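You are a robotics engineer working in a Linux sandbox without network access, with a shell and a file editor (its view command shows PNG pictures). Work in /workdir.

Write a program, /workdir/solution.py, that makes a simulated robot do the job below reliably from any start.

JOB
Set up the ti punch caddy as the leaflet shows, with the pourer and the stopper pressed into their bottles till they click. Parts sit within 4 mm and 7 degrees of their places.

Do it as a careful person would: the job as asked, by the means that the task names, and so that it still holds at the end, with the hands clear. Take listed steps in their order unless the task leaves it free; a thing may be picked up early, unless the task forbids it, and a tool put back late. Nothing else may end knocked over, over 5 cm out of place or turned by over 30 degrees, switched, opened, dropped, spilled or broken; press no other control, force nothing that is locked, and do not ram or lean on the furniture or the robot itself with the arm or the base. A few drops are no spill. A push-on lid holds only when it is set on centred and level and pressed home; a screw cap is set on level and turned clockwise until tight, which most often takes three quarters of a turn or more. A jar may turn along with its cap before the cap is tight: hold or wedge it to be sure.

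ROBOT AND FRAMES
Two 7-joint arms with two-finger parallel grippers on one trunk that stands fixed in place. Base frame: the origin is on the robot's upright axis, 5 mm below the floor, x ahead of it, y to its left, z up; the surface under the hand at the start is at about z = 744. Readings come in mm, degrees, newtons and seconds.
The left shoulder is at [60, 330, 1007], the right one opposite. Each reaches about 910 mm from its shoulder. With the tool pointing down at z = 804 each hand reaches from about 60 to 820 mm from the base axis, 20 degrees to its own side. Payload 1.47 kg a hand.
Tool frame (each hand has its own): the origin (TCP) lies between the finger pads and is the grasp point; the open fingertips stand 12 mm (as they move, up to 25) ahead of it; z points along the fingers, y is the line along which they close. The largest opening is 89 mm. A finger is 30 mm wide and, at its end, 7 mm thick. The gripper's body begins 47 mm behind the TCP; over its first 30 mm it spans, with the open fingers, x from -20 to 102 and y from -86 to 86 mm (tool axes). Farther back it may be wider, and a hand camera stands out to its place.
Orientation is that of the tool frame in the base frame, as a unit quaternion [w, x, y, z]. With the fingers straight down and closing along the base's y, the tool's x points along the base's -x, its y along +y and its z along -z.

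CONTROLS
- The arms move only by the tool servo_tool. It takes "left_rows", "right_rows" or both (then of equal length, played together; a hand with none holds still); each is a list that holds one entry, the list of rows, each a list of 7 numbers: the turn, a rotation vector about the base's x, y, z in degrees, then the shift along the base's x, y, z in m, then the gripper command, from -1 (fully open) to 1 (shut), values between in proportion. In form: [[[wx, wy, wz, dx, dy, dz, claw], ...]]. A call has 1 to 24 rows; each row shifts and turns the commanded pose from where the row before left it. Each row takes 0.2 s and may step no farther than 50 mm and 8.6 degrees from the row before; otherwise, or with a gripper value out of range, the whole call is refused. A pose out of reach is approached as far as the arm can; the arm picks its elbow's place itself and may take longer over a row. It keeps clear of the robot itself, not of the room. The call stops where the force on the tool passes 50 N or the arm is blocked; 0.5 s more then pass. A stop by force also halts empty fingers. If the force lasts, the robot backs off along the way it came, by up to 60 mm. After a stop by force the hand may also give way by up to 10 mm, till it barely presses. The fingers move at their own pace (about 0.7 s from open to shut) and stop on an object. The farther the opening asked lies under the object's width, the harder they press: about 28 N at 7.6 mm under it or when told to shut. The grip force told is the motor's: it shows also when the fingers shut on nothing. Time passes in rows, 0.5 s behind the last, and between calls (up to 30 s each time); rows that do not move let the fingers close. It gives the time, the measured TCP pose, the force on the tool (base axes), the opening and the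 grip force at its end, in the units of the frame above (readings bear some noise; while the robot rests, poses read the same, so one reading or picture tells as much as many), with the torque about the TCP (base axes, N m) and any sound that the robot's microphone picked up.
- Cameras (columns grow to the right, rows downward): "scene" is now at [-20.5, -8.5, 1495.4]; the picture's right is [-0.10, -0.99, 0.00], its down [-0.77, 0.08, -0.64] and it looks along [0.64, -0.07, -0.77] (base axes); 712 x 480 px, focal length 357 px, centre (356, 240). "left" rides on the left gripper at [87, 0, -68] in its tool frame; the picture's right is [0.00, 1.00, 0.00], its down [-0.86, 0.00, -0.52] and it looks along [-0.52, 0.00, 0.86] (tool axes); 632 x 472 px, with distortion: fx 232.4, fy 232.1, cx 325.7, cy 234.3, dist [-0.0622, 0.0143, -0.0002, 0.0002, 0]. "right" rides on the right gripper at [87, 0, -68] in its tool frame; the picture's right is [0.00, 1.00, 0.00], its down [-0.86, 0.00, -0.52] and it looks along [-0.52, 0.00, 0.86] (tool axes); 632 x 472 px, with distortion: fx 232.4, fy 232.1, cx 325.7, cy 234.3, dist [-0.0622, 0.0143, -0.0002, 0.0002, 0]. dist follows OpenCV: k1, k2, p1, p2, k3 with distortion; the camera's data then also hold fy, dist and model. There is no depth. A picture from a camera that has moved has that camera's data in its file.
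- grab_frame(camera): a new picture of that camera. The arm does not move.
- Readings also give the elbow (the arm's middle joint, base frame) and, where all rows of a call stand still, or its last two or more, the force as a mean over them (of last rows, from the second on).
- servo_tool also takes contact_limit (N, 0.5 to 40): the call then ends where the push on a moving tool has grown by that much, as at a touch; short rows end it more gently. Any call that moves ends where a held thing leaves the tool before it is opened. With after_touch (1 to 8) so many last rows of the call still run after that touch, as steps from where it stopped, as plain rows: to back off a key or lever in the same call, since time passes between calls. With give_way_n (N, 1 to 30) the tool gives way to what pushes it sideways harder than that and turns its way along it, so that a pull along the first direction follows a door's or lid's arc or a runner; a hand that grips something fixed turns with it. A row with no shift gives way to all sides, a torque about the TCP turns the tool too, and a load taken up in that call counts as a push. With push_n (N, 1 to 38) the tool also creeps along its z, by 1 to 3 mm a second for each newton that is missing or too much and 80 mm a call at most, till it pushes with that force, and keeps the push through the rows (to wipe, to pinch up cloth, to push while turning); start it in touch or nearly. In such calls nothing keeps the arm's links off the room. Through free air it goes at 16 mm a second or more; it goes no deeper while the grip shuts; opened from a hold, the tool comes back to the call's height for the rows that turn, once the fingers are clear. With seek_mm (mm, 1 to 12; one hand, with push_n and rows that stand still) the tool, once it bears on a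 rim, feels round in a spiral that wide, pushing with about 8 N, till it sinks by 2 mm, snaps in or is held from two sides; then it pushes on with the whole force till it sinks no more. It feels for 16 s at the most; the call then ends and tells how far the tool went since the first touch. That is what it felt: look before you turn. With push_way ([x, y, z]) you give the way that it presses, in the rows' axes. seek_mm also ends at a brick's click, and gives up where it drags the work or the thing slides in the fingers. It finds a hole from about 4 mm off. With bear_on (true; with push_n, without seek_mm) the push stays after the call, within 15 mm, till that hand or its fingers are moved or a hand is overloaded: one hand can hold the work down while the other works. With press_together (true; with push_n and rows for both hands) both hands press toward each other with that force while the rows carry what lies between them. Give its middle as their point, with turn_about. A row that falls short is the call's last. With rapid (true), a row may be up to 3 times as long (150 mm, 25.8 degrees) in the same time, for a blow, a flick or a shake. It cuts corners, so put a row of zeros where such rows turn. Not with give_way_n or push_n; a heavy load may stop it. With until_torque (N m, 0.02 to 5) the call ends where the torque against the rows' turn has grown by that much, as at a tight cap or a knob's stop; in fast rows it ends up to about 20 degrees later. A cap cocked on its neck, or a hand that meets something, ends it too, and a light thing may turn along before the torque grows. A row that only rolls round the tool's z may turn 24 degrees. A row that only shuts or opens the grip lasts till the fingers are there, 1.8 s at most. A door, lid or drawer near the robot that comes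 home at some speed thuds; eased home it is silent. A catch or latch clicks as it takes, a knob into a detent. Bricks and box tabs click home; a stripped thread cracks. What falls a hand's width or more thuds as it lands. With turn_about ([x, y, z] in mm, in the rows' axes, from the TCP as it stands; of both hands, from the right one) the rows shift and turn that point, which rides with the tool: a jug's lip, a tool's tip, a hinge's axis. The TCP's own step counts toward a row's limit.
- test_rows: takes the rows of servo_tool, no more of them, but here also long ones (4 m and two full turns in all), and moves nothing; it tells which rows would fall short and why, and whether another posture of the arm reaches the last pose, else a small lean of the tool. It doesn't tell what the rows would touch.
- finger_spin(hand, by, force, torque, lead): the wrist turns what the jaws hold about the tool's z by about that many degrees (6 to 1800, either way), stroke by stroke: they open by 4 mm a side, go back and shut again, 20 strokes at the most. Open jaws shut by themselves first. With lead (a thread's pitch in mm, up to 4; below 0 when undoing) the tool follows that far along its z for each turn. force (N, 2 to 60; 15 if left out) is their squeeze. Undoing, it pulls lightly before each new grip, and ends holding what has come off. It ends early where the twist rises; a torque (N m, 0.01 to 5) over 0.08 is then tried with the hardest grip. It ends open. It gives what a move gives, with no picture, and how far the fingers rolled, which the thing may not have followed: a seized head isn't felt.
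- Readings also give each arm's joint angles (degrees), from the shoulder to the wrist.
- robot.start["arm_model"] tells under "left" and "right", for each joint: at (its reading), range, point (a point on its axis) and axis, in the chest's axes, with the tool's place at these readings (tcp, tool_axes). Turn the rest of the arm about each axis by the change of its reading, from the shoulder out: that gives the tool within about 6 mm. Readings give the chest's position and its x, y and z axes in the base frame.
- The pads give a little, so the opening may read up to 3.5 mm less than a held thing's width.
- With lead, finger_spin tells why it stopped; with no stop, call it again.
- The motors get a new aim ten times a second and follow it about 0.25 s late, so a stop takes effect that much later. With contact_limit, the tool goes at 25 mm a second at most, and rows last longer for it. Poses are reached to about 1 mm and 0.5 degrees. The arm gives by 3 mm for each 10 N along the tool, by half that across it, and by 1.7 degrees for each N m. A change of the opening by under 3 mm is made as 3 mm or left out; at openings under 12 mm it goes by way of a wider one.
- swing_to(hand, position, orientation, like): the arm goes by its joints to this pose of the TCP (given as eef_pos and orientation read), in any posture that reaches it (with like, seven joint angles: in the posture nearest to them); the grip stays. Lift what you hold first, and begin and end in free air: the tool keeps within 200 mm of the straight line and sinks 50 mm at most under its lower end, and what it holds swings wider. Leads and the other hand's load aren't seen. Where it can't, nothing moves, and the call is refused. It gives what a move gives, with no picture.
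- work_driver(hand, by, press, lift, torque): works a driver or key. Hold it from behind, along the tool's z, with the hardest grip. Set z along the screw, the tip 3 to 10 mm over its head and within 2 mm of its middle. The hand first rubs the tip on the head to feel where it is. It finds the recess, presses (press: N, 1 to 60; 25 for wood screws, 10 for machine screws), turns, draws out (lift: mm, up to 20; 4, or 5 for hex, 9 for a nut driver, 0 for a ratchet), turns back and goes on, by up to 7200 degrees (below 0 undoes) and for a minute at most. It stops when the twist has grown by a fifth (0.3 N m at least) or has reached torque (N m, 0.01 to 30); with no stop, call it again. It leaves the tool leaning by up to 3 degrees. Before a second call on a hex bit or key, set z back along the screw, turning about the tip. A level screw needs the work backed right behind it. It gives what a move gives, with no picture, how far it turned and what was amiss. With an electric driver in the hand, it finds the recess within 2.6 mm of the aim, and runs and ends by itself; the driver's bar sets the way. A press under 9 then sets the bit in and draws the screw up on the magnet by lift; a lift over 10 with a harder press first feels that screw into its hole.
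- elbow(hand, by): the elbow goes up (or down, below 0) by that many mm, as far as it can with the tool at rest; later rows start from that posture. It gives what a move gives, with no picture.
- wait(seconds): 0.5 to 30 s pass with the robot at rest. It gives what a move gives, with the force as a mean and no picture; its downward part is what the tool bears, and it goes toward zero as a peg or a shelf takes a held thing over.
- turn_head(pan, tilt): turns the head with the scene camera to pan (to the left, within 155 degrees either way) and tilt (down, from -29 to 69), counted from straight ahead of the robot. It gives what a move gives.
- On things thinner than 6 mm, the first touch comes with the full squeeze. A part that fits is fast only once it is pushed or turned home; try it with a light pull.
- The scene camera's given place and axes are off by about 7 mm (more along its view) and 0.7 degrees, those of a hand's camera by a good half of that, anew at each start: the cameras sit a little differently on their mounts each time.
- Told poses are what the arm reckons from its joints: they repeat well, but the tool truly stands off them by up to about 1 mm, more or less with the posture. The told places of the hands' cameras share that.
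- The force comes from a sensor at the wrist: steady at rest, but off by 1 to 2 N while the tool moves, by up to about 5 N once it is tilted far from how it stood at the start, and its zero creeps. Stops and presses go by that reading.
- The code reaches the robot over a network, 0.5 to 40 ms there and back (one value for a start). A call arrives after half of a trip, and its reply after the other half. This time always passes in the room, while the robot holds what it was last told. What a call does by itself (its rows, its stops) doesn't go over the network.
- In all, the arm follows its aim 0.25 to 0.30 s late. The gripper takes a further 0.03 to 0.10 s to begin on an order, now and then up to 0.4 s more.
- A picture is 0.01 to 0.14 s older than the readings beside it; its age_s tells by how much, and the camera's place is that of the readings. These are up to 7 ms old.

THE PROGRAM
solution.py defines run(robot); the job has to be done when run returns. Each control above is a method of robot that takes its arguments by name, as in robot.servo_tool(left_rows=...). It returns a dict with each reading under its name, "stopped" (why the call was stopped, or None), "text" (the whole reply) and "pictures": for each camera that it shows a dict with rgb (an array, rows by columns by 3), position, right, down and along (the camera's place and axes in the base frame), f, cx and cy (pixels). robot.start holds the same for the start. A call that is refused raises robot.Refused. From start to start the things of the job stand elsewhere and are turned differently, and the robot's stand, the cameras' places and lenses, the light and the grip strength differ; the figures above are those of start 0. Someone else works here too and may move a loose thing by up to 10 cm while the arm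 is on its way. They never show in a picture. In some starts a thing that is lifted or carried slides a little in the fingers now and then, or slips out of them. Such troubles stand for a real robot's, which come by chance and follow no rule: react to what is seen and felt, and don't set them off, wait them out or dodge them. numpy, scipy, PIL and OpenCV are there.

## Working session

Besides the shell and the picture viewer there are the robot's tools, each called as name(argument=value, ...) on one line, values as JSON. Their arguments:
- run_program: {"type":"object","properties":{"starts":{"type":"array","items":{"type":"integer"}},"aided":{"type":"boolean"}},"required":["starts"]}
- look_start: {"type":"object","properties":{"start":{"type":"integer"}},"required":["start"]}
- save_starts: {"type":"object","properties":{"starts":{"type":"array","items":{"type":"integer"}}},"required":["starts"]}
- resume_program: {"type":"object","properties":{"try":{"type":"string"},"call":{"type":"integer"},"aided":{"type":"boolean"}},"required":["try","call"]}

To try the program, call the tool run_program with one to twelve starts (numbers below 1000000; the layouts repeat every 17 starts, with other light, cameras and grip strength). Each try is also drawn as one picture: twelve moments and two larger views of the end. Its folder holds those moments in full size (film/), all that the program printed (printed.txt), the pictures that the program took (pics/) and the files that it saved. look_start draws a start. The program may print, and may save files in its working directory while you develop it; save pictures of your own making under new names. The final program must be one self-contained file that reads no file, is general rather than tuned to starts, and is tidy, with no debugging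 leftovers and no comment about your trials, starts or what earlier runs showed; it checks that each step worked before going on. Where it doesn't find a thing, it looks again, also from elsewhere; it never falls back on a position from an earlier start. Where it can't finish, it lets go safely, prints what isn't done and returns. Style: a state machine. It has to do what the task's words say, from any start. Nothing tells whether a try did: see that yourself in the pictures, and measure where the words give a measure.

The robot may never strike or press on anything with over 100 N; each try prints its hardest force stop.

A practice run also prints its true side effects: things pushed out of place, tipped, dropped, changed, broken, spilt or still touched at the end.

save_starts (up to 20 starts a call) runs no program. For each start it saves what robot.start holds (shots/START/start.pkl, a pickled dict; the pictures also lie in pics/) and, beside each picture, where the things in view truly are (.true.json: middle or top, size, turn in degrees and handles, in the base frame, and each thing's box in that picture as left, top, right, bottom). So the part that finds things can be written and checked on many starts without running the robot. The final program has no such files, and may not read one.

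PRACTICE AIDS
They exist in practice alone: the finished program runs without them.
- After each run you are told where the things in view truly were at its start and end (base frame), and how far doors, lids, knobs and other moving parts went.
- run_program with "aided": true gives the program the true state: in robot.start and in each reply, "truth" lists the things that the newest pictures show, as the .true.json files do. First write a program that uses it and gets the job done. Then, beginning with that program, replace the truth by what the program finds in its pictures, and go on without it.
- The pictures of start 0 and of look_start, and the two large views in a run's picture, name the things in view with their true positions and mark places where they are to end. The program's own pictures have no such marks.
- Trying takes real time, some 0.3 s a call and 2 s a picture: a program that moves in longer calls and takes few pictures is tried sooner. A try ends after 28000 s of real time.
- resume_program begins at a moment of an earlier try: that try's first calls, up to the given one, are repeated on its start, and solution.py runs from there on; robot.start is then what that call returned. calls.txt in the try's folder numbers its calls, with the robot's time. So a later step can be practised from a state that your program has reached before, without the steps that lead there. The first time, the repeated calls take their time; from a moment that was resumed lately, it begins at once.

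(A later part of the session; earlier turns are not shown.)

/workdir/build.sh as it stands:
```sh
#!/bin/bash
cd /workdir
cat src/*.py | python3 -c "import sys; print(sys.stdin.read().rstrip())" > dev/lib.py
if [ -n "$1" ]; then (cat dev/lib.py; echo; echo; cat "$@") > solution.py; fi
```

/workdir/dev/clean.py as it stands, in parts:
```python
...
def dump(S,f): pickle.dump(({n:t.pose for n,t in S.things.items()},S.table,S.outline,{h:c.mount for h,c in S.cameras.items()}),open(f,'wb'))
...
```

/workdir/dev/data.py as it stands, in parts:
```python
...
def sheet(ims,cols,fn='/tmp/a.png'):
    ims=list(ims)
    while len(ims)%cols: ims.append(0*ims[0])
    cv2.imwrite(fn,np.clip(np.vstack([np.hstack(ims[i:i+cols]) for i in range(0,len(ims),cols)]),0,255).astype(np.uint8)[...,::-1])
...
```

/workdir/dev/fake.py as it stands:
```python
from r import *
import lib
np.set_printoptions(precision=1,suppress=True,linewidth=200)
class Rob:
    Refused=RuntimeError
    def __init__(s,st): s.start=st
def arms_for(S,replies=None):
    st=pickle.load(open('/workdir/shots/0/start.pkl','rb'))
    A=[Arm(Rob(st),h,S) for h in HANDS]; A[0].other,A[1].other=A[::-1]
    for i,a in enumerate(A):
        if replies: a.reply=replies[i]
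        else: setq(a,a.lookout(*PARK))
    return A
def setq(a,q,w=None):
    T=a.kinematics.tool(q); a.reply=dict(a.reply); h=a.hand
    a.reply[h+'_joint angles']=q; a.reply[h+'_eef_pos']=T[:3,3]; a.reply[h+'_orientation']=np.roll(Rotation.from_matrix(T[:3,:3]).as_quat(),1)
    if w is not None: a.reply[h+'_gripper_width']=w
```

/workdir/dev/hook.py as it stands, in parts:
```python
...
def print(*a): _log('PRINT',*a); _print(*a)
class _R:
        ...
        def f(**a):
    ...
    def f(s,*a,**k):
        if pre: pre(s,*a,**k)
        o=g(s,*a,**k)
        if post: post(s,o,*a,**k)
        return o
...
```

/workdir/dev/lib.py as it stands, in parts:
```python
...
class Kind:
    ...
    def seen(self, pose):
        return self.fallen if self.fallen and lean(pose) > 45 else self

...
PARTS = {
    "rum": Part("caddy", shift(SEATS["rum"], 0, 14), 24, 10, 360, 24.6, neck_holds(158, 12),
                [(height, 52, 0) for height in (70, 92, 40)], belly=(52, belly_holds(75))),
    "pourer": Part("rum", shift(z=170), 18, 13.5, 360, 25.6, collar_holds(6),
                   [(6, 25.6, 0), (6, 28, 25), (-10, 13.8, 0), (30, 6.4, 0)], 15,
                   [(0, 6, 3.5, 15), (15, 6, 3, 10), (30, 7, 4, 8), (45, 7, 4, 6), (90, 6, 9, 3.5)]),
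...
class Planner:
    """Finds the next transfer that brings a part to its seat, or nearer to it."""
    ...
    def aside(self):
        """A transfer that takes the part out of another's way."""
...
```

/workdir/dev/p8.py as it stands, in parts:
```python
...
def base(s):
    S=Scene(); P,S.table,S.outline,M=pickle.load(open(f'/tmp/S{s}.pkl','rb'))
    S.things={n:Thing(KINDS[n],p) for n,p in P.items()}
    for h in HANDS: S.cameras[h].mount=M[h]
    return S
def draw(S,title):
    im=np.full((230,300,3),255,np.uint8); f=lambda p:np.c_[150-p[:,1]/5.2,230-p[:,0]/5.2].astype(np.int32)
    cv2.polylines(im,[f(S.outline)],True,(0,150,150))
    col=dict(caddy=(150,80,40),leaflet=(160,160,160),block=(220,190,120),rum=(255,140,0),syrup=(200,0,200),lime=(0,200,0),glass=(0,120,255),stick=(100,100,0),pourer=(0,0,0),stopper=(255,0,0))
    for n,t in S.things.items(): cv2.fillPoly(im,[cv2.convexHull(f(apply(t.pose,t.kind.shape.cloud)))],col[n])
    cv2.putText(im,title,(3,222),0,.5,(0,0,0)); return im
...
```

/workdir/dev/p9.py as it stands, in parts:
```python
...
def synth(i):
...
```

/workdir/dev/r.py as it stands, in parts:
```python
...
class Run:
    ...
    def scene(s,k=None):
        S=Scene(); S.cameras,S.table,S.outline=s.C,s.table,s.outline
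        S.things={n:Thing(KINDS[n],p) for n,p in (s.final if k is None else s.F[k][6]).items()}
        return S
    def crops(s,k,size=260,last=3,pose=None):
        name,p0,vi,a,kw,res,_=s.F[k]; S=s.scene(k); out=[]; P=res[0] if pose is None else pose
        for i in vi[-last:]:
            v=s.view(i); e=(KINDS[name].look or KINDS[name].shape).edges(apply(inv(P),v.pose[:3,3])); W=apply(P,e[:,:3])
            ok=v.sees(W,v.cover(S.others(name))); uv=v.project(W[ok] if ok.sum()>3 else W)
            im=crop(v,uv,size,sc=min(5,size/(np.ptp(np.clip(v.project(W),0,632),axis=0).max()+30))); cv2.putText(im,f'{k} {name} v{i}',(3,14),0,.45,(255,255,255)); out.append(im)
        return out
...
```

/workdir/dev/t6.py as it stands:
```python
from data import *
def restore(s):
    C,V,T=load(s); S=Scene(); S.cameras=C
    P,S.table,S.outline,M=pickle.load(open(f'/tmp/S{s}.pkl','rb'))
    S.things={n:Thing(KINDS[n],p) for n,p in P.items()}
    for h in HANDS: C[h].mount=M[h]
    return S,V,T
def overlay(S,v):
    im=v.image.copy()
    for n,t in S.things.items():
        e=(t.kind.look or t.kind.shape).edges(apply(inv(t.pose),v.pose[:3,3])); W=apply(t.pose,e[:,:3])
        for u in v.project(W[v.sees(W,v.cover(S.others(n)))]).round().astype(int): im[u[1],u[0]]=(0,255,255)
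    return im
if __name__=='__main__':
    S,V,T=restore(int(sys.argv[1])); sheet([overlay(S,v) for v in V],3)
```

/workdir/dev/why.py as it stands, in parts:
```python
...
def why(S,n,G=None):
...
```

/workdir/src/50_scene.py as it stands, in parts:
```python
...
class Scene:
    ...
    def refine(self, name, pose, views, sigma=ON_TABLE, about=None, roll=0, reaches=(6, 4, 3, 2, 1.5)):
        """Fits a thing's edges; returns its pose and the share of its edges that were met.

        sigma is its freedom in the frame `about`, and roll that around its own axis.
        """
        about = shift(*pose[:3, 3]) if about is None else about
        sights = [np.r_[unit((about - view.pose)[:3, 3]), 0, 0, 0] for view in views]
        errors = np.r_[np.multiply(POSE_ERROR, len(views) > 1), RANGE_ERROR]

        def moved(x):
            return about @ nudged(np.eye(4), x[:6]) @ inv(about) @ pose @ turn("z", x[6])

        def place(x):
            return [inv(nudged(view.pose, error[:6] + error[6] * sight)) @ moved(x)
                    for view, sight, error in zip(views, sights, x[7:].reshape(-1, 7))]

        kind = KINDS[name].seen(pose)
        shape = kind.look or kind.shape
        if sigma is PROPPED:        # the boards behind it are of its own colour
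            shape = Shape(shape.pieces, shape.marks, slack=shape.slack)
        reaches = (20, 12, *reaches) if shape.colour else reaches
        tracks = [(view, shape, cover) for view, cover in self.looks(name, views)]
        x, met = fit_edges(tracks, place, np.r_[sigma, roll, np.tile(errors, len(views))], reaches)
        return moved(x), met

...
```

```bash
cd /workdir; ./L 12 "PLAN lime" 400 | grep -vE "swing|fit [0-9]+ (cad|lea|blo|rum|syr|sto|pou|sti|gla)|find|label" | cut -c1-150 | head -75; cd dev; cat > s6.py <<'E'
from fake import *
R=Run('051_start12'); ks=[k for k,f in enumerate(R.F) if f[0]=='lime' and len(f[2])==1]; seen={}
for k in ks:
    v=R.F[k][2][0]
    if v not in seen or R.F[k][5][1]>R.F[seen[v]][5][1]: seen[v]=k
sheet(sum([R.crops(k,300) for k in seen.values()],[])[:8],4)
E
python s6.py
```

```text
[34 980s] PLAN lime
[34 980s] plan lime right cost 7.7 w 51 61/0 > 120/75 [671.8 -66.9 765.9] [ 440. -160. 763.3]
[34 980s] REACH lime
[35 1011s] servo r [0. 0. 0.] p [420.1 -379.9 1109.6] f [-0.6 1.6 1.1] w 66.8 g 0 
[39 1016s] fit 22 lime [10] d [-0.9 -0.6 0.1 -0. 0. -1.5] met 0.89 ev 0.65 E [ 0.2 -0.1 1.5] yaw 151 tilt 135/138
[39 1016s] fit 23 lime [10] d [-0.9 -0.6 0.1 -0. 0. -4.4] met 0.87 ev 0.65 E [ 0.2 -0.1 1.5] yaw 151 tilt 135/138
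[39 1016s] fit 24 lime [10] d [-1. -0.5 0.1 -0. 0. 1.4] met 0.87 ev 0.65 E [ 0.2 -0.1 1.5] yaw 151 tilt 135/138
[39 1016s] fit 25 lime [10] d [-0.9 -0.6 0.1 -0. 0. -1.5] met 0.87 ev 0.65 E [ 0.2 -0.1 1.5] yaw 151 tilt 135/138
[39 1016s] GRASP lime
[40 1018s] servo r [ -0.1 -0.1 -19.7] p [678.4 -54.6 817.6] f [0.8 0.7 0.6] w 66.8 g 0 
[41 1020s] servo r [ -0. -0. -35.] c4 p [678.5 -54.7 782.0] f [0.7 0.7 0.5] w 66.8 g 0 
[42 1021s] servo r [0. 0. 0.] p [678.5 -54.7 782.2] f [0.6 0.7 0.5] w 47.2 g 3 
[43 1023s] servo r [0. 0. 0.] p [678.5 -54.7 782.5] f [0.4 0.6 0.9] w 46.0 g 9 
[43 1023s] LIFT lime
[44 1025s] servo r [ 0.7 1. 62.4] p [678.7 -54.4 844.8] f [0.6 0.9 0.2] w 46.0 g 9 
[46 1026s] fit 26 lime [11] d [ 0.2 -0.3 0.2 -0. 0. -0. ] met 0.27 ev 0.05 E [ 0.6 -0.1 1.1] yaw 150 tilt 135/138
[46 1026s] PRINT lift: the lime has shifted in the grip
[46 1026s] RECOVER lime
[48 1034s] servo r [ 0.2 0.2 -70.8] c3 p [679.4 -53.8 782.3] f [0.9 0.8 0.7] w 46.0 g 10 TOUCH
[49 1035s] servo r [ 0. 0. -41.] c4 p [679.6 -53.7 782.3] f [0.4 0.8 0.8] w 46.0 g 9 TOUCH
[50 1036s] servo r [0. 0. 0.] p [679.5 -53.7 782.3] f [0.8 0.7 0.6] w 67.2 g 0 
[51 1037s] servo r [-0. 0. 15.] p [678.8 -53.7 796.7] f [0.6 0.6 0.0] w 67.2 g 0 
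[52 1038s] servo r [-0.6 0. 39.4] p [678.6 -53.9 836.6] f [1.0 1.0 0.3] w 67.2 g 0 
[52 1038s] SURVEY lime
[55 1044s] servo r [0. 0. 0.] p [659.7 -429.8 1110.3] f [-1.2 1.2 0.8] w 88.8 g 0 
[84 1072s] fit 35 lime [19 20 21] d [0. 0. 0. 0. 0. 0.] met 0.00 ev 0.10 E [-18. 211. 30.2] yaw -170 tilt 0/138
[84 1072s] fit 36 lime [19 20 21] d [-0. 7.8 -0. 0. -0. 0. ] met 0.21 ev 0.55 E [ 1.2 -2.4 -2.7] yaw 127 tilt 0/138
[84 1072s] fit 37 lime [19 20 21] d [ 0.2 -2.8 -0. 0. -0. 0. ] met 0.71 ev 0.81 E [-0.5 1.2 4.3] yaw 169 tilt 120/138
[84 1072s] fit 38 lime [19 20 21] d [-0.9 -1.6 -0. -0. 0. -0.9] met 0.85 ev 0.86 E [1.7 0.2 1.5] yaw 148 tilt 135/138
[84 1072s] fit 39 lime [19 20 21] d [ 0.7 1.7 -0. 0. -0. -7.7] met 0.71 ev 0.84 E [ 1.7 0.7 -0.9] yaw 151 tilt 150/138
[84 1072s] fit 40 lime [19 20 21] d [ 0.6 0.8 -0. -0. -0. -12.9] met 0.69 ev 0.82 E [-1.5 -3.2 -2.4] yaw 168 tilt 165/138
[84 1072s] fit 41 lime [19 20 21] d [-0.6 -0.7 0. -0. -0. -0.2] met 0.67 ev 0.80 E [-2.7 -5.9 -3. ] yaw -153 tilt 179/138
[84 1072s] CHOOSE lime
[84 1072s] INSPECT pourer
[88 1105s] test every row is in reach
[89 1108s] servo l [ 83.9 -65.4 -96.2] p [588.1 249.0 918.0] f [0.3 0.1 0.9] w 88.8 g 0 
[93 1110s] test every row is in reach
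[94 1114s] servo l [-39.7 40.3 90.1] p [548.3 289.3 1007.6] f [0.1 0.0 0.3] w 88.8 g 0 
[99 1119s] CHOOSE pourer
[99 1119s] PLAN lime
[99 1119s] plan lime right cost 9.6 w 51 57/0 > 150/75 [673.1 -66. 765.9] [440. -20. 763.3]
[99 1119s] REACH lime
[102 1140s] servo r [0. 0. 0.] p [420.2 -379.8 1109.9] f [-0.6 1.6 0.8] w 66.8 g 0 
[106 1145s] fit 82 lime [25] d [-0.6 -0.3 0.1 -0. 0. 2.2] met 0.87 ev 0.82 E [0.8 0. 1.5] yaw 150 tilt 135/138
[106 1145s] fit 83 lime [25] d [-0.6 -0.3 0.1 -0. 0. -0.8] met 0.87 ev 0.82 E [0.8 0. 1.5] yaw 150 tilt 135/138
[106 1145s] fit 84 lime [25] d [-0.6 -0.3 0.1 -0. 0. 5.1] met 0.88 ev 0.82 E [0.8 0. 1.5] yaw 150 tilt 135/138
[106 1145s] fit 85 lime [25] d [-0.6 -0.3 0.1 -0. 0. 2.2] met 0.87 ev 0.82 E [0.8 0. 1.5] yaw 150 tilt 135/138
[106 1145s] GRASP lime
[107 1147s] servo r [ -1.1 0.3 -20.4] p [679.3 -54.2 816.3] f [1.0 0.7 -0.1] w 66.8 g 0 
[108 1150s] servo r [ 0. 0. -35.] c4 p [679.2 -54.5 781.2] f [0.9 0.8 0.1] w 66.8 g 0 
[109 1151s] servo r [0. 0. 0.] p [679.2 -54.5 781.3] f [0.9 0.8 0.7] w 47.2 g 3 
[110 1152s] servo r [0. 0. 0.] p [679.2 -54.5 781.5] f [0.7 0.8 0.7] w 46.0 g 10 
[110 1152s] LIFT lime
[111 1154s] servo r [-0.3 0.1 61.4] p [679.0 -54.8 843.0] f [1.0 0.7 -0.3] w 46.0 g 9 
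[113 1155s] fit 86 lime [26] d [ 0.4 0.9 -1.1 -0. 0. 0. ] met 0.76 ev 0.05 E [ 0.8 0.8 -0.1] yaw 150 tilt 135/138
[113 1155s] CARRY lime
[115 1159s] LAY lime
[117 1160s] fit 87 lime [27] d [-0.6 -0.1 0.2 -0. -0. 0. ] met 0.80 ev 0.33 E [-0.5 -0.4 1.4] yaw -137 tilt 60/63
[118 1163s] servo r [ 0.5 0.7 -56.1] p [451.4 -25.6 785.3] f [5.4 3.2 -4.2] w 46.0 g 9 
[119 1164s] servo r [-0. -0. -8.] c3 p [451.4 -25.3 780.5] f [5.4 3.1 -3.4] w 46.0 g 9 TOUCH
[119 1164s] RELEASE lime
[120 1166s] servo r [0. 0. 0.] p [451.3 -25.3 780.6] f [5.4 3.1 -3.9] w 67.2 g 0 
[121 1167s] servo r [12.4 -7.3 4. ] p [463.8 -32.3 784.7] f [5.6 2.8 -4.1] w 67.2 g 0 
[122 1168s] servo r [ 33.3 -19.1 11. ] p [497.0 -51.9 796.0] f [5.2 3.2 -3.5] w 67.2 g 0 
[124 1169s] fit 88 lime [28] d [12.7 -6.5 0. 0. 0. 0. ] met 1.00 ev 0.99 E [-0.8 0.3 -0.7] yaw -158 tilt 0/0
[124 1169s] fit 89 lime [28] d [12.7 -6.5 0. 0. 0. 0. ] met 1.00 ev 0.99 E [-0.8 0.3 -0.7] yaw -158 tilt 0/0
[124 1169s] PLAN lime
[124 1169s] plan lime left cost 0.2 w 51 135/-15 > 99/-15 [452.2 -25.7 741.3] [658. 152. 774.2]
[124 1169s] REACH lime
[127 1176s] servo l [0. 0. 0.] p [420.1 379.9 1110.0] f [0.0 0.0 0.3] w 66.8 g 0 
[131 1181s] fit 90 lime [29] d [ 0.8 -0.2 0.1 0. 0. 0. ] met 1.00 ev 1.00 E [ 0. 0. -0.6] yaw -158 tilt 0/0
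[131 1181s] fit 91 lime [29] d [ 0.8 -0.2 0.1 0. 0. 0. ] met 1.00 ev 1.00 E [ 0. 0. -0.6] yaw -158 tilt 0/0
[131 1181s] GRASP lime
[132 1182s] servo l [ -2.7 2.5 -19. ] p [458.3 -32.0 802.3] f [0.8 -0.8 0.7] w 66.8 g 0 
[133 1185s] servo l [ -6.4 6.4 -33.8] c4 p [452.2 -25.9 769.0] f [0.6 -0.7 0.5] w 66.8 g 0 
```

View /tmp/a.png

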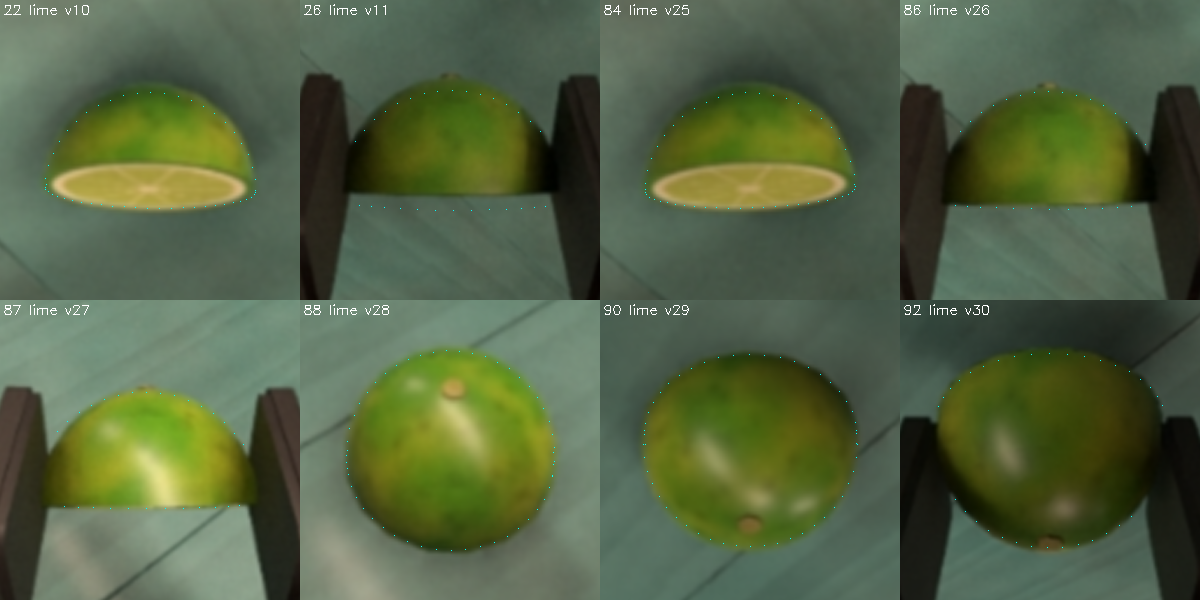

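```bash
cd /workdir; sed -i 's/reaches = (20, 12, \*reaches) if shape.colour else reaches/reaches = (20, 12, *reaches) if shape.colour or shape.slack > 1 else reaches/' src/50_scene.py; ./build.sh dev/hook.py; grep -c ok /tmp/p9b.txt; grep BAD /tmp/p9b.txt
```

```text
112
BAD 73 L5 8 moves 31s rum: L0 | pour: L10t R4s L0 | syru: R0 | stop: L0 | lime: L4 | glas: R0 | stic: NONE
BAD 101 L16 10 moves 80s rum: R3t L0 | pour: R7t L4s L0 | syru: L0 | stop: L6t L1 | lime: L1 | glas: L0 | stic: NONE
```

run_program(starts=[533,539,13,519], aided=true)

```text
start 533: the program ran to its end; ended at 530 s after 385 calls; force stops 0; side effects: none; picture: runs/052_start533/film.png
truly, at the start (base frame, mm): punch caddy middle [637.0, 8.0, 756.0], turned -90.0 degrees; small rum bottle middle [770.0, 56.0, 822.0], turned -57.0 degrees; small syrup bottle middle [641.0, -301.0, 800.0], turned -129.0 degrees; serving lime middle [719.0, -318.0, 749.0], turned -92.0 degrees; small punch glass middle [756.0, 297.0, 772.0], turned 176.0 degrees; forked swizzle stick middle [756.0, -170.0, 746.0], turned -70.0 degrees; rum pourer middle [454.0, -74.0, 749.0], turned -123.0 degrees; syrup stopper middle [471.0, -178.0, 749.0], turned 143.0 degrees; drying block middle [543.0, 0.0, 752.0], turned -89.0 degrees
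truly, at the end (base frame, mm): punch caddy middle [637.0, 8.0, 756.0], turned -90.0 degrees; small rum bottle middle [637.0, 130.0, 836.0], turned -89.0 degrees; small syrup bottle middle [638.0, 56.0, 818.0], turned -88.0 degrees; serving lime middle [637.0, -12.0, 782.0], turned -142.0 degrees; small punch glass middle [638.0, -81.0, 796.0], turned 140.0 degrees; forked swizzle stick middle [641.0, -136.0, 842.0], turned 55.0 degrees; rum pourer middle [637.0, 131.0, 943.0], turned -89.0 degrees; syrup stopper middle [638.0, 56.0, 880.0], turned 178.0 degrees
The caddy is set up.
time 530 calls 385 pics 67 cpu 79

start 539: the program ran to its end; ended at 521 s after 381 calls; force stops 0; side effects: none; picture: runs/052_start539/film.png
truly, at the start (base frame, mm): punch caddy middle [654.0, 172.0, 760.0], turned -81.0 degrees; small rum bottle middle [684.0, 397.0, 826.0], turned 19.0 degrees; small syrup bottle middle [812.0, 42.0, 803.0], turned 33.0 degrees; serving lime middle [742.0, -94.0, 753.0], turned -59.0 degrees; small punch glass middle [361.0, 397.0, 776.0], turned -12.0 degrees; forked swizzle stick middle [468.0, 273.0, 750.0], turned 27.0 degrees; rum pourer middle [499.0, -17.0, 753.0], turned 88.0 degrees; syrup stopper middle [777.0, 266.0, 753.0], turned 68.0 degrees; drying block middle [523.0, 96.0, 756.0], turned -67.0 degrees
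truly, at the end (base frame, mm): punch caddy middle [654.0, 172.0, 760.0], turned -81.0 degrees; small rum bottle middle [636.0, 293.0, 840.0], turned -83.0 degrees; small syrup bottle middle [646.0, 219.0, 821.0], turned -80.0 degrees; serving lime middle [658.0, 151.0, 786.0], turned 17.0 degrees; small punch glass middle [667.0, 82.0, 800.0], turned 9.0 degrees; forked swizzle stick middle [677.0, 29.0, 846.0], turned -9.0 degrees; rum pourer middle [636.0, 293.0, 947.0], turned -81.0 degrees; syrup stopper middle [646.0, 219.0, 884.0], turned -95.0 degrees
The caddy is set up.
time 521 calls 381 pics 66 cpu 76

start 13: the program ran to its end; ended at 628 s after 455 calls; force stops 0; side effects: none; picture: runs/052_start13/film.png
truly, at the start (base frame, mm): punch caddy middle [730.0, 247.0, 757.0], turned -94.0 degrees; small rum bottle middle [551.0, 322.0, 823.0], turned 110.0 degrees; small syrup bottle middle [580.0, -84.0, 801.0], turned 4.0 degrees; serving lime middle [612.0, -17.0, 750.0], turned -85.0 degrees; small punch glass middle [572.0, 112.0, 773.0], turned -42.0 degrees; forked swizzle stick middle [734.0, -11.0, 747.0], turned -151.0 degrees; rum pourer middle [604.0, 217.0, 751.0], turned -71.0 degrees; syrup stopper middle [675.0, -148.0, 750.0], turned -117.0 degrees; drying block middle [496.0, -36.0, 753.0], turned -91.0 degrees
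truly, at the end (base frame, mm): punch caddy middle [730.0, 247.0, 757.0], turned -94.0 degrees; small rum bottle middle [739.0, 369.0, 837.0], turned -95.0 degrees; small syrup bottle middle [733.0, 295.0, 819.0], turned -97.0 degrees; serving lime middle [728.0, 226.0, 783.0], turned -157.0 degrees; small punch glass middle [723.0, 157.0, 797.0], turned -28.0 degrees; forked swizzle stick middle [721.0, 102.0, 843.0], turned -21.0 degrees; rum pourer middle [739.0, 370.0, 944.0], turned -95.0 degrees; syrup stopper middle [733.0, 295.0, 881.0], turned 150.0 degrees
The caddy is set up.
time 628 calls 455 pics 73 cpu 116

start 519: the program ran to its end; ended at 669 s after 442 calls; force stops 0; side effects: none; picture: runs/052_start519/film.png
truly, at the start (base frame, mm): punch caddy middle [591.0, 126.0, 767.0], turned 83.0 degrees; small rum bottle middle [817.0, -198.0, 833.0], turned 24.0 degrees; small syrup bottle middle [745.0, 211.0, 810.0], turned 116.0 degrees; serving lime middle [612.0, 384.0, 760.0], turned 30.0 degrees; small punch glass middle [618.0, -132.0, 783.0], turned 1.0 degrees; forked swizzle stick middle [855.0, 27.0, 757.0], turned -80.0 degrees; rum pourer middle [674.0, -201.0, 760.0], turned -75.0 degrees; syrup stopper middle [737.0, -182.0, 760.0], turned -102.0 degrees; leaflet middle [362.0, 9.0, 881.0], turned 92.0 degrees
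truly, at the end (base frame, mm): punch caddy middle [591.0, 126.0, 767.0], turned 83.0 degrees; small rum bottle middle [575.0, 5.0, 847.0], turned 82.0 degrees; small syrup bottle middle [585.0, 78.0, 828.0], turned 83.0 degrees; serving lime middle [593.0, 146.0, 793.0], turned 75.0 degrees; small punch glass middle [602.0, 215.0, 807.0], turned 27.0 degrees; forked swizzle stick middle [855.0, 27.0, 757.0], turned -80.0 degrees; rum pourer middle [575.0, 4.0, 954.0], turned 79.0 degrees; syrup stopper middle [585.0, 78.0, 891.0], turned 70.0 degrees
plan: no way found to set the stick
plan: no way found to set the stick
Not done: the stick is not in its seat.
time 670 calls 442 pics 85 cpu 196
```

```bash
cd /workdir/dev; export OMP_NUM_THREADS=1 OPENBLAS_NUM_THREADS=1; grep -c ok /tmp/p9b.txt; grep BAD /tmp/p9b.txt; sed -n 1,40p p8.py; head -c 600 ../runs/048_start539/calls.txt; cat clean.py | head -40
```

```text
112
BAD 73 L5 8 moves 31s rum: L0 | pour: L10t R4s L0 | syru: R0 | stop: L0 | lime: L4 | glas: R0 | stic: NONE
BAD 101 L16 10 moves 80s rum: R3t L0 | pour: R7t L4s L0 | syru: L0 | stop: L6t L1 | lime: L1 | glas: L0 | stic: NONE
from t6 import *
def base(s):
    S=Scene(); P,S.table,S.outline,M=pickle.load(open(f'/tmp/S{s}.pkl','rb'))
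    S.things={n:Thing(KINDS[n],p) for n,p in P.items()}
    for h in HANDS: S.cameras[h].mount=M[h]
    return S
def draw(S,title):
    im=np.full((230,300,3),255,np.uint8); f=lambda p:np.c_[150-p[:,1]/5.2,230-p[:,0]/5.2].astype(np.int32)
    cv2.polylines(im,[f(S.outline)],True,(0,150,150))
    col=dict(caddy=(150,80,40),leaflet=(160,160,160),block=(220,190,120),rum=(255,140,0),syrup=(200,0,200),lime=(0,200,0),glass=(0,120,255),stick=(100,100,0),pourer=(0,0,0),stopper=(255,0,0))
    for n,t in S.things.items(): cv2.fillPoly(im,[cv2.convexHull(f(apply(t.pose,t.kind.shape.cloud)))],col[n])
    cv2.putText(im,title,(3,222),0,.5,(0,0,0)); return im
if __name__=='__main__':
    sheet([draw(base(s),str(s)) for s in range(17)],5)
    for s in range(17):
        S=base(s); C={n:apply(t.pose,t.kind.shape.cloud)[:,:2] for n,t in S.things.items()}
        print(s,{n[:3]:int(S.room(C[n],n).min()) for n in C},np.mean([C[n].mean(0) for n in C if n in PARTS or n=='caddy'],0).round())
1 1.0 s servo_tool
2 4.0 s servo_tool
3 8.1 s swing_to
4 12.0 s swing_to
5 13.8 s swing_to
6 14.8 s wait
7 14.8 s grab_frame
8 16.1 s swing_to
9 17.1 s wait
10 17.2 s grab_frame
11 19.0 s swing_to
12 20.0 s wait
13 20.0 s grab_frame
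14 22.3 s swing_to
15 23.3 s wait
16 23.4 s grab_frame
17 25.9 s swing_to
18 26.9 s wait
19 26.9 s grab_frame
20 28.7 s swing_to
21 29.7 s wait
22 29.8 s grab_frame
23 31.0 s swing_to
24 32.1 s wait
25 32.1 s grab_frame
26 33.9 s swing_to
27 34.9 s wait
28 35.0 s grab_frame
29 37.2 s swing_to
30 38.3 s wait
31 38.3 s grab_frame
32 40.8 s swing_to
33 41.8 s wait
34 # rebuild the last scene of a run that has no log from its pictures
from data import *
from PIL import Image
import json
def scene_of(tag,seated=()):
    d=sorted(glob.glob(f'/workdir/runs/*{tag}'))[-1]; S=Scene()
    files=[f for f in sorted(glob.glob(d+'/pics/*.png'),key=lambda f:int(f.split('/')[-1].split('_')[0])) if '/000_' not in f]
    def view(f):
        p=json.load(open(f[:-3]+'json')); p['rgb']=np.array(Image.open(f).convert('RGB')); c=S.cameras['left' if 'left' in f else 'right']
        R=np.c_[p['right'],p['down'],p['along']]@c.told[:3,:3].T
        return View(p,c,np.array(p['position'])-R@c.told[:3,3],88.9)
    V=[view(f) for f in files[:10]]; assert S.orient(V)
    for n in KINDS: S.account_for(n,V,MERITS[0])
    for n in seated: S.things[n].pose=S.seat(n)
    V=[view(f) for f in files[-10:]]
    print({n:S.account_for(n,V,MERITS[0]) for n in KINDS})
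    return S
def dump(S,f): pickle.dump(({n:t.pose for n,t in S.things.items()},S.table,S.outline,{h:c.mount for h,c in S.cameras.items()}),open(f,'wb'))
if __name__=='__main__':
    from r import Run
    dump(scene_of('048_start533'),'/tmp/S533.pkl'); dump(scene_of('048_start539',('rum','pourer','syrup')),'/tmp/S539.pkl')
    for s in (2,3,5,6,7): dump(Run(f'047_start{s}').scene(),f'/tmp/S47{s}.pkl')
```

```bash
cd /workdir/dev; export OMP_NUM_THREADS=1 OPENBLAS_NUM_THREADS=1; cat > s6.py <<'E'
from why import *
from r import Run
from clean import dump
R=Run('052_start519'); k=next(i for i,f in enumerate(R.F) if len(f[6])==10); dump(R.scene(k),'/tmp/S519.pkl')
ims=[]
for a in (519,22,73,101):
    S=base(a) if a>500 else synth(a); print('=====',a); why(S,'stick'); ims.append(cv2.resize(draw(S,str(a)),None,fx=2,fy=2))
    for n in PARTS:
        if n!='stick': del S.things[n]
    why(S,'stick'); t=Planner(S,arms_for(S),'stick').aside(); print('aside',t and t.cost)
sheet(ims,2)
E
python s6.py
```

```text
===== 519
stick [838.9 122.2 751.9] 747.6860336386516 head -80 lean 87.0 [591.9 126.  747.7]
Counter({'far': 6839, 'noik': 407}) 488
   -4.8 -4.1 1 left 698 -5 -99 -51/35 -18 7 [-24.  -8.  26.]
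   -5.4 -5.4 5 left 688 -1 -99 -21/30 -26 7 [-22. -11.  33.]
takes 0  
takes 0  
stick [838.9 122.2 751.9] 747.6860336386516 head -80 lean 87.0 [591.9 126.  747.7]
Counter({'far': 6839, 'noik': 407}) 488
   -3.3 -3.3 7 left 687 5 -99 -42/39 -26 7 [-23. -11.  71.]
   -4.1 -4.1 1 left 698 18 -99 -51/35 -18 7 [-24.  -8.  26.]
takes 0  
takes 0  
aside None
===== 22
stick [ 820.9 -133.1  749.7] 745.4889970013407 head 89 lean 87.0 [742.4 -48.4 745.5]
Counter({'far': 6190, 'noik': 352}) 1192
   -2.1 -2.1 5 left 714 25 -99 -63/34 -18 7 [-24.   8. 164.]
   -2.5 -2.5 4 left 715 12 -99 -63/-34 18 7 [-22.   7. 164.]
takes 0  
takes 0  
stick [ 820.9 -133.1  749.7] 745.4889970013407 head 89 lean 87.0 [742.4 -48.4 745.5]
Counter({'far': 6190, 'noik': 352}) 1192
   -2.1 -2.1 5 left 714 33 -99 -63/34 -18 7 [-24.   8. 164.]
   -2.5 -2.5 4 left 715 33 -99 -63/-34 18 7 [-22.   7. 164.]
takes 0  
takes 0  
aside None
===== 73
stick [788.5   4.8 749.7] 745.4889970013407 head -59 lean 87.0 [742.4 -48.4 745.5]
Counter({'far': 6095, 'noik': 519}) 1120
   -2.2 -2.2 7 right 702 30 -99 1/30 -26 7 [-20. -10. 145.]
   -2.2 -2.2 6 right 702 33 -99 1/-30 26 7 [-20. -10. 145.]
takes 0  
takes 0  
stick [788.5   4.8 749.7] 745.4889970013407 head -59 lean 87.0 [742.4 -48.4 745.5]
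Counter({'far': 6095, 'noik': 519}) 1120
   -2.2 -2.2 7 right 702 33 -99 1/30 -26 7 [-20. -10. 145.]
   -2.2 -2.2 6 right 702 33 -99 1/-30 26 7 [-20. -10. 145.]
takes 0  
takes 0  
aside None
===== 101
stick [834.5 -69.8 744.9] 740.7094636423768 head -36 lean 87.0 [650.6 314.6 740.7]
Counter({'far': 6861, 'noik': 562}) 311
   -3.1 -3.1 1 right 701 23 -99 3/39 -26 7 [-23. -11.  71.]
   -3.3 -3.3 1 right 684 5 -99 -11/51 -26 7 [-22. -11.  65.]
takes 0  
takes 0  
stick [834.5 -69.8 744.9] 740.7094636423768 head -36 lean 87.0 [650.6 314.6 740.7]
Counter({'far': 6861, 'noik': 562}) 311
   -3.1 -3.1 1 right 701 30 -99 3/39 -26 7 [-23. -11.  71.]
   -3.2 -3.2 1 right 703 5 -99 -24/60 -18 7 [-20.  -7.  60.]
takes 0  
takes 0  
aside None
```

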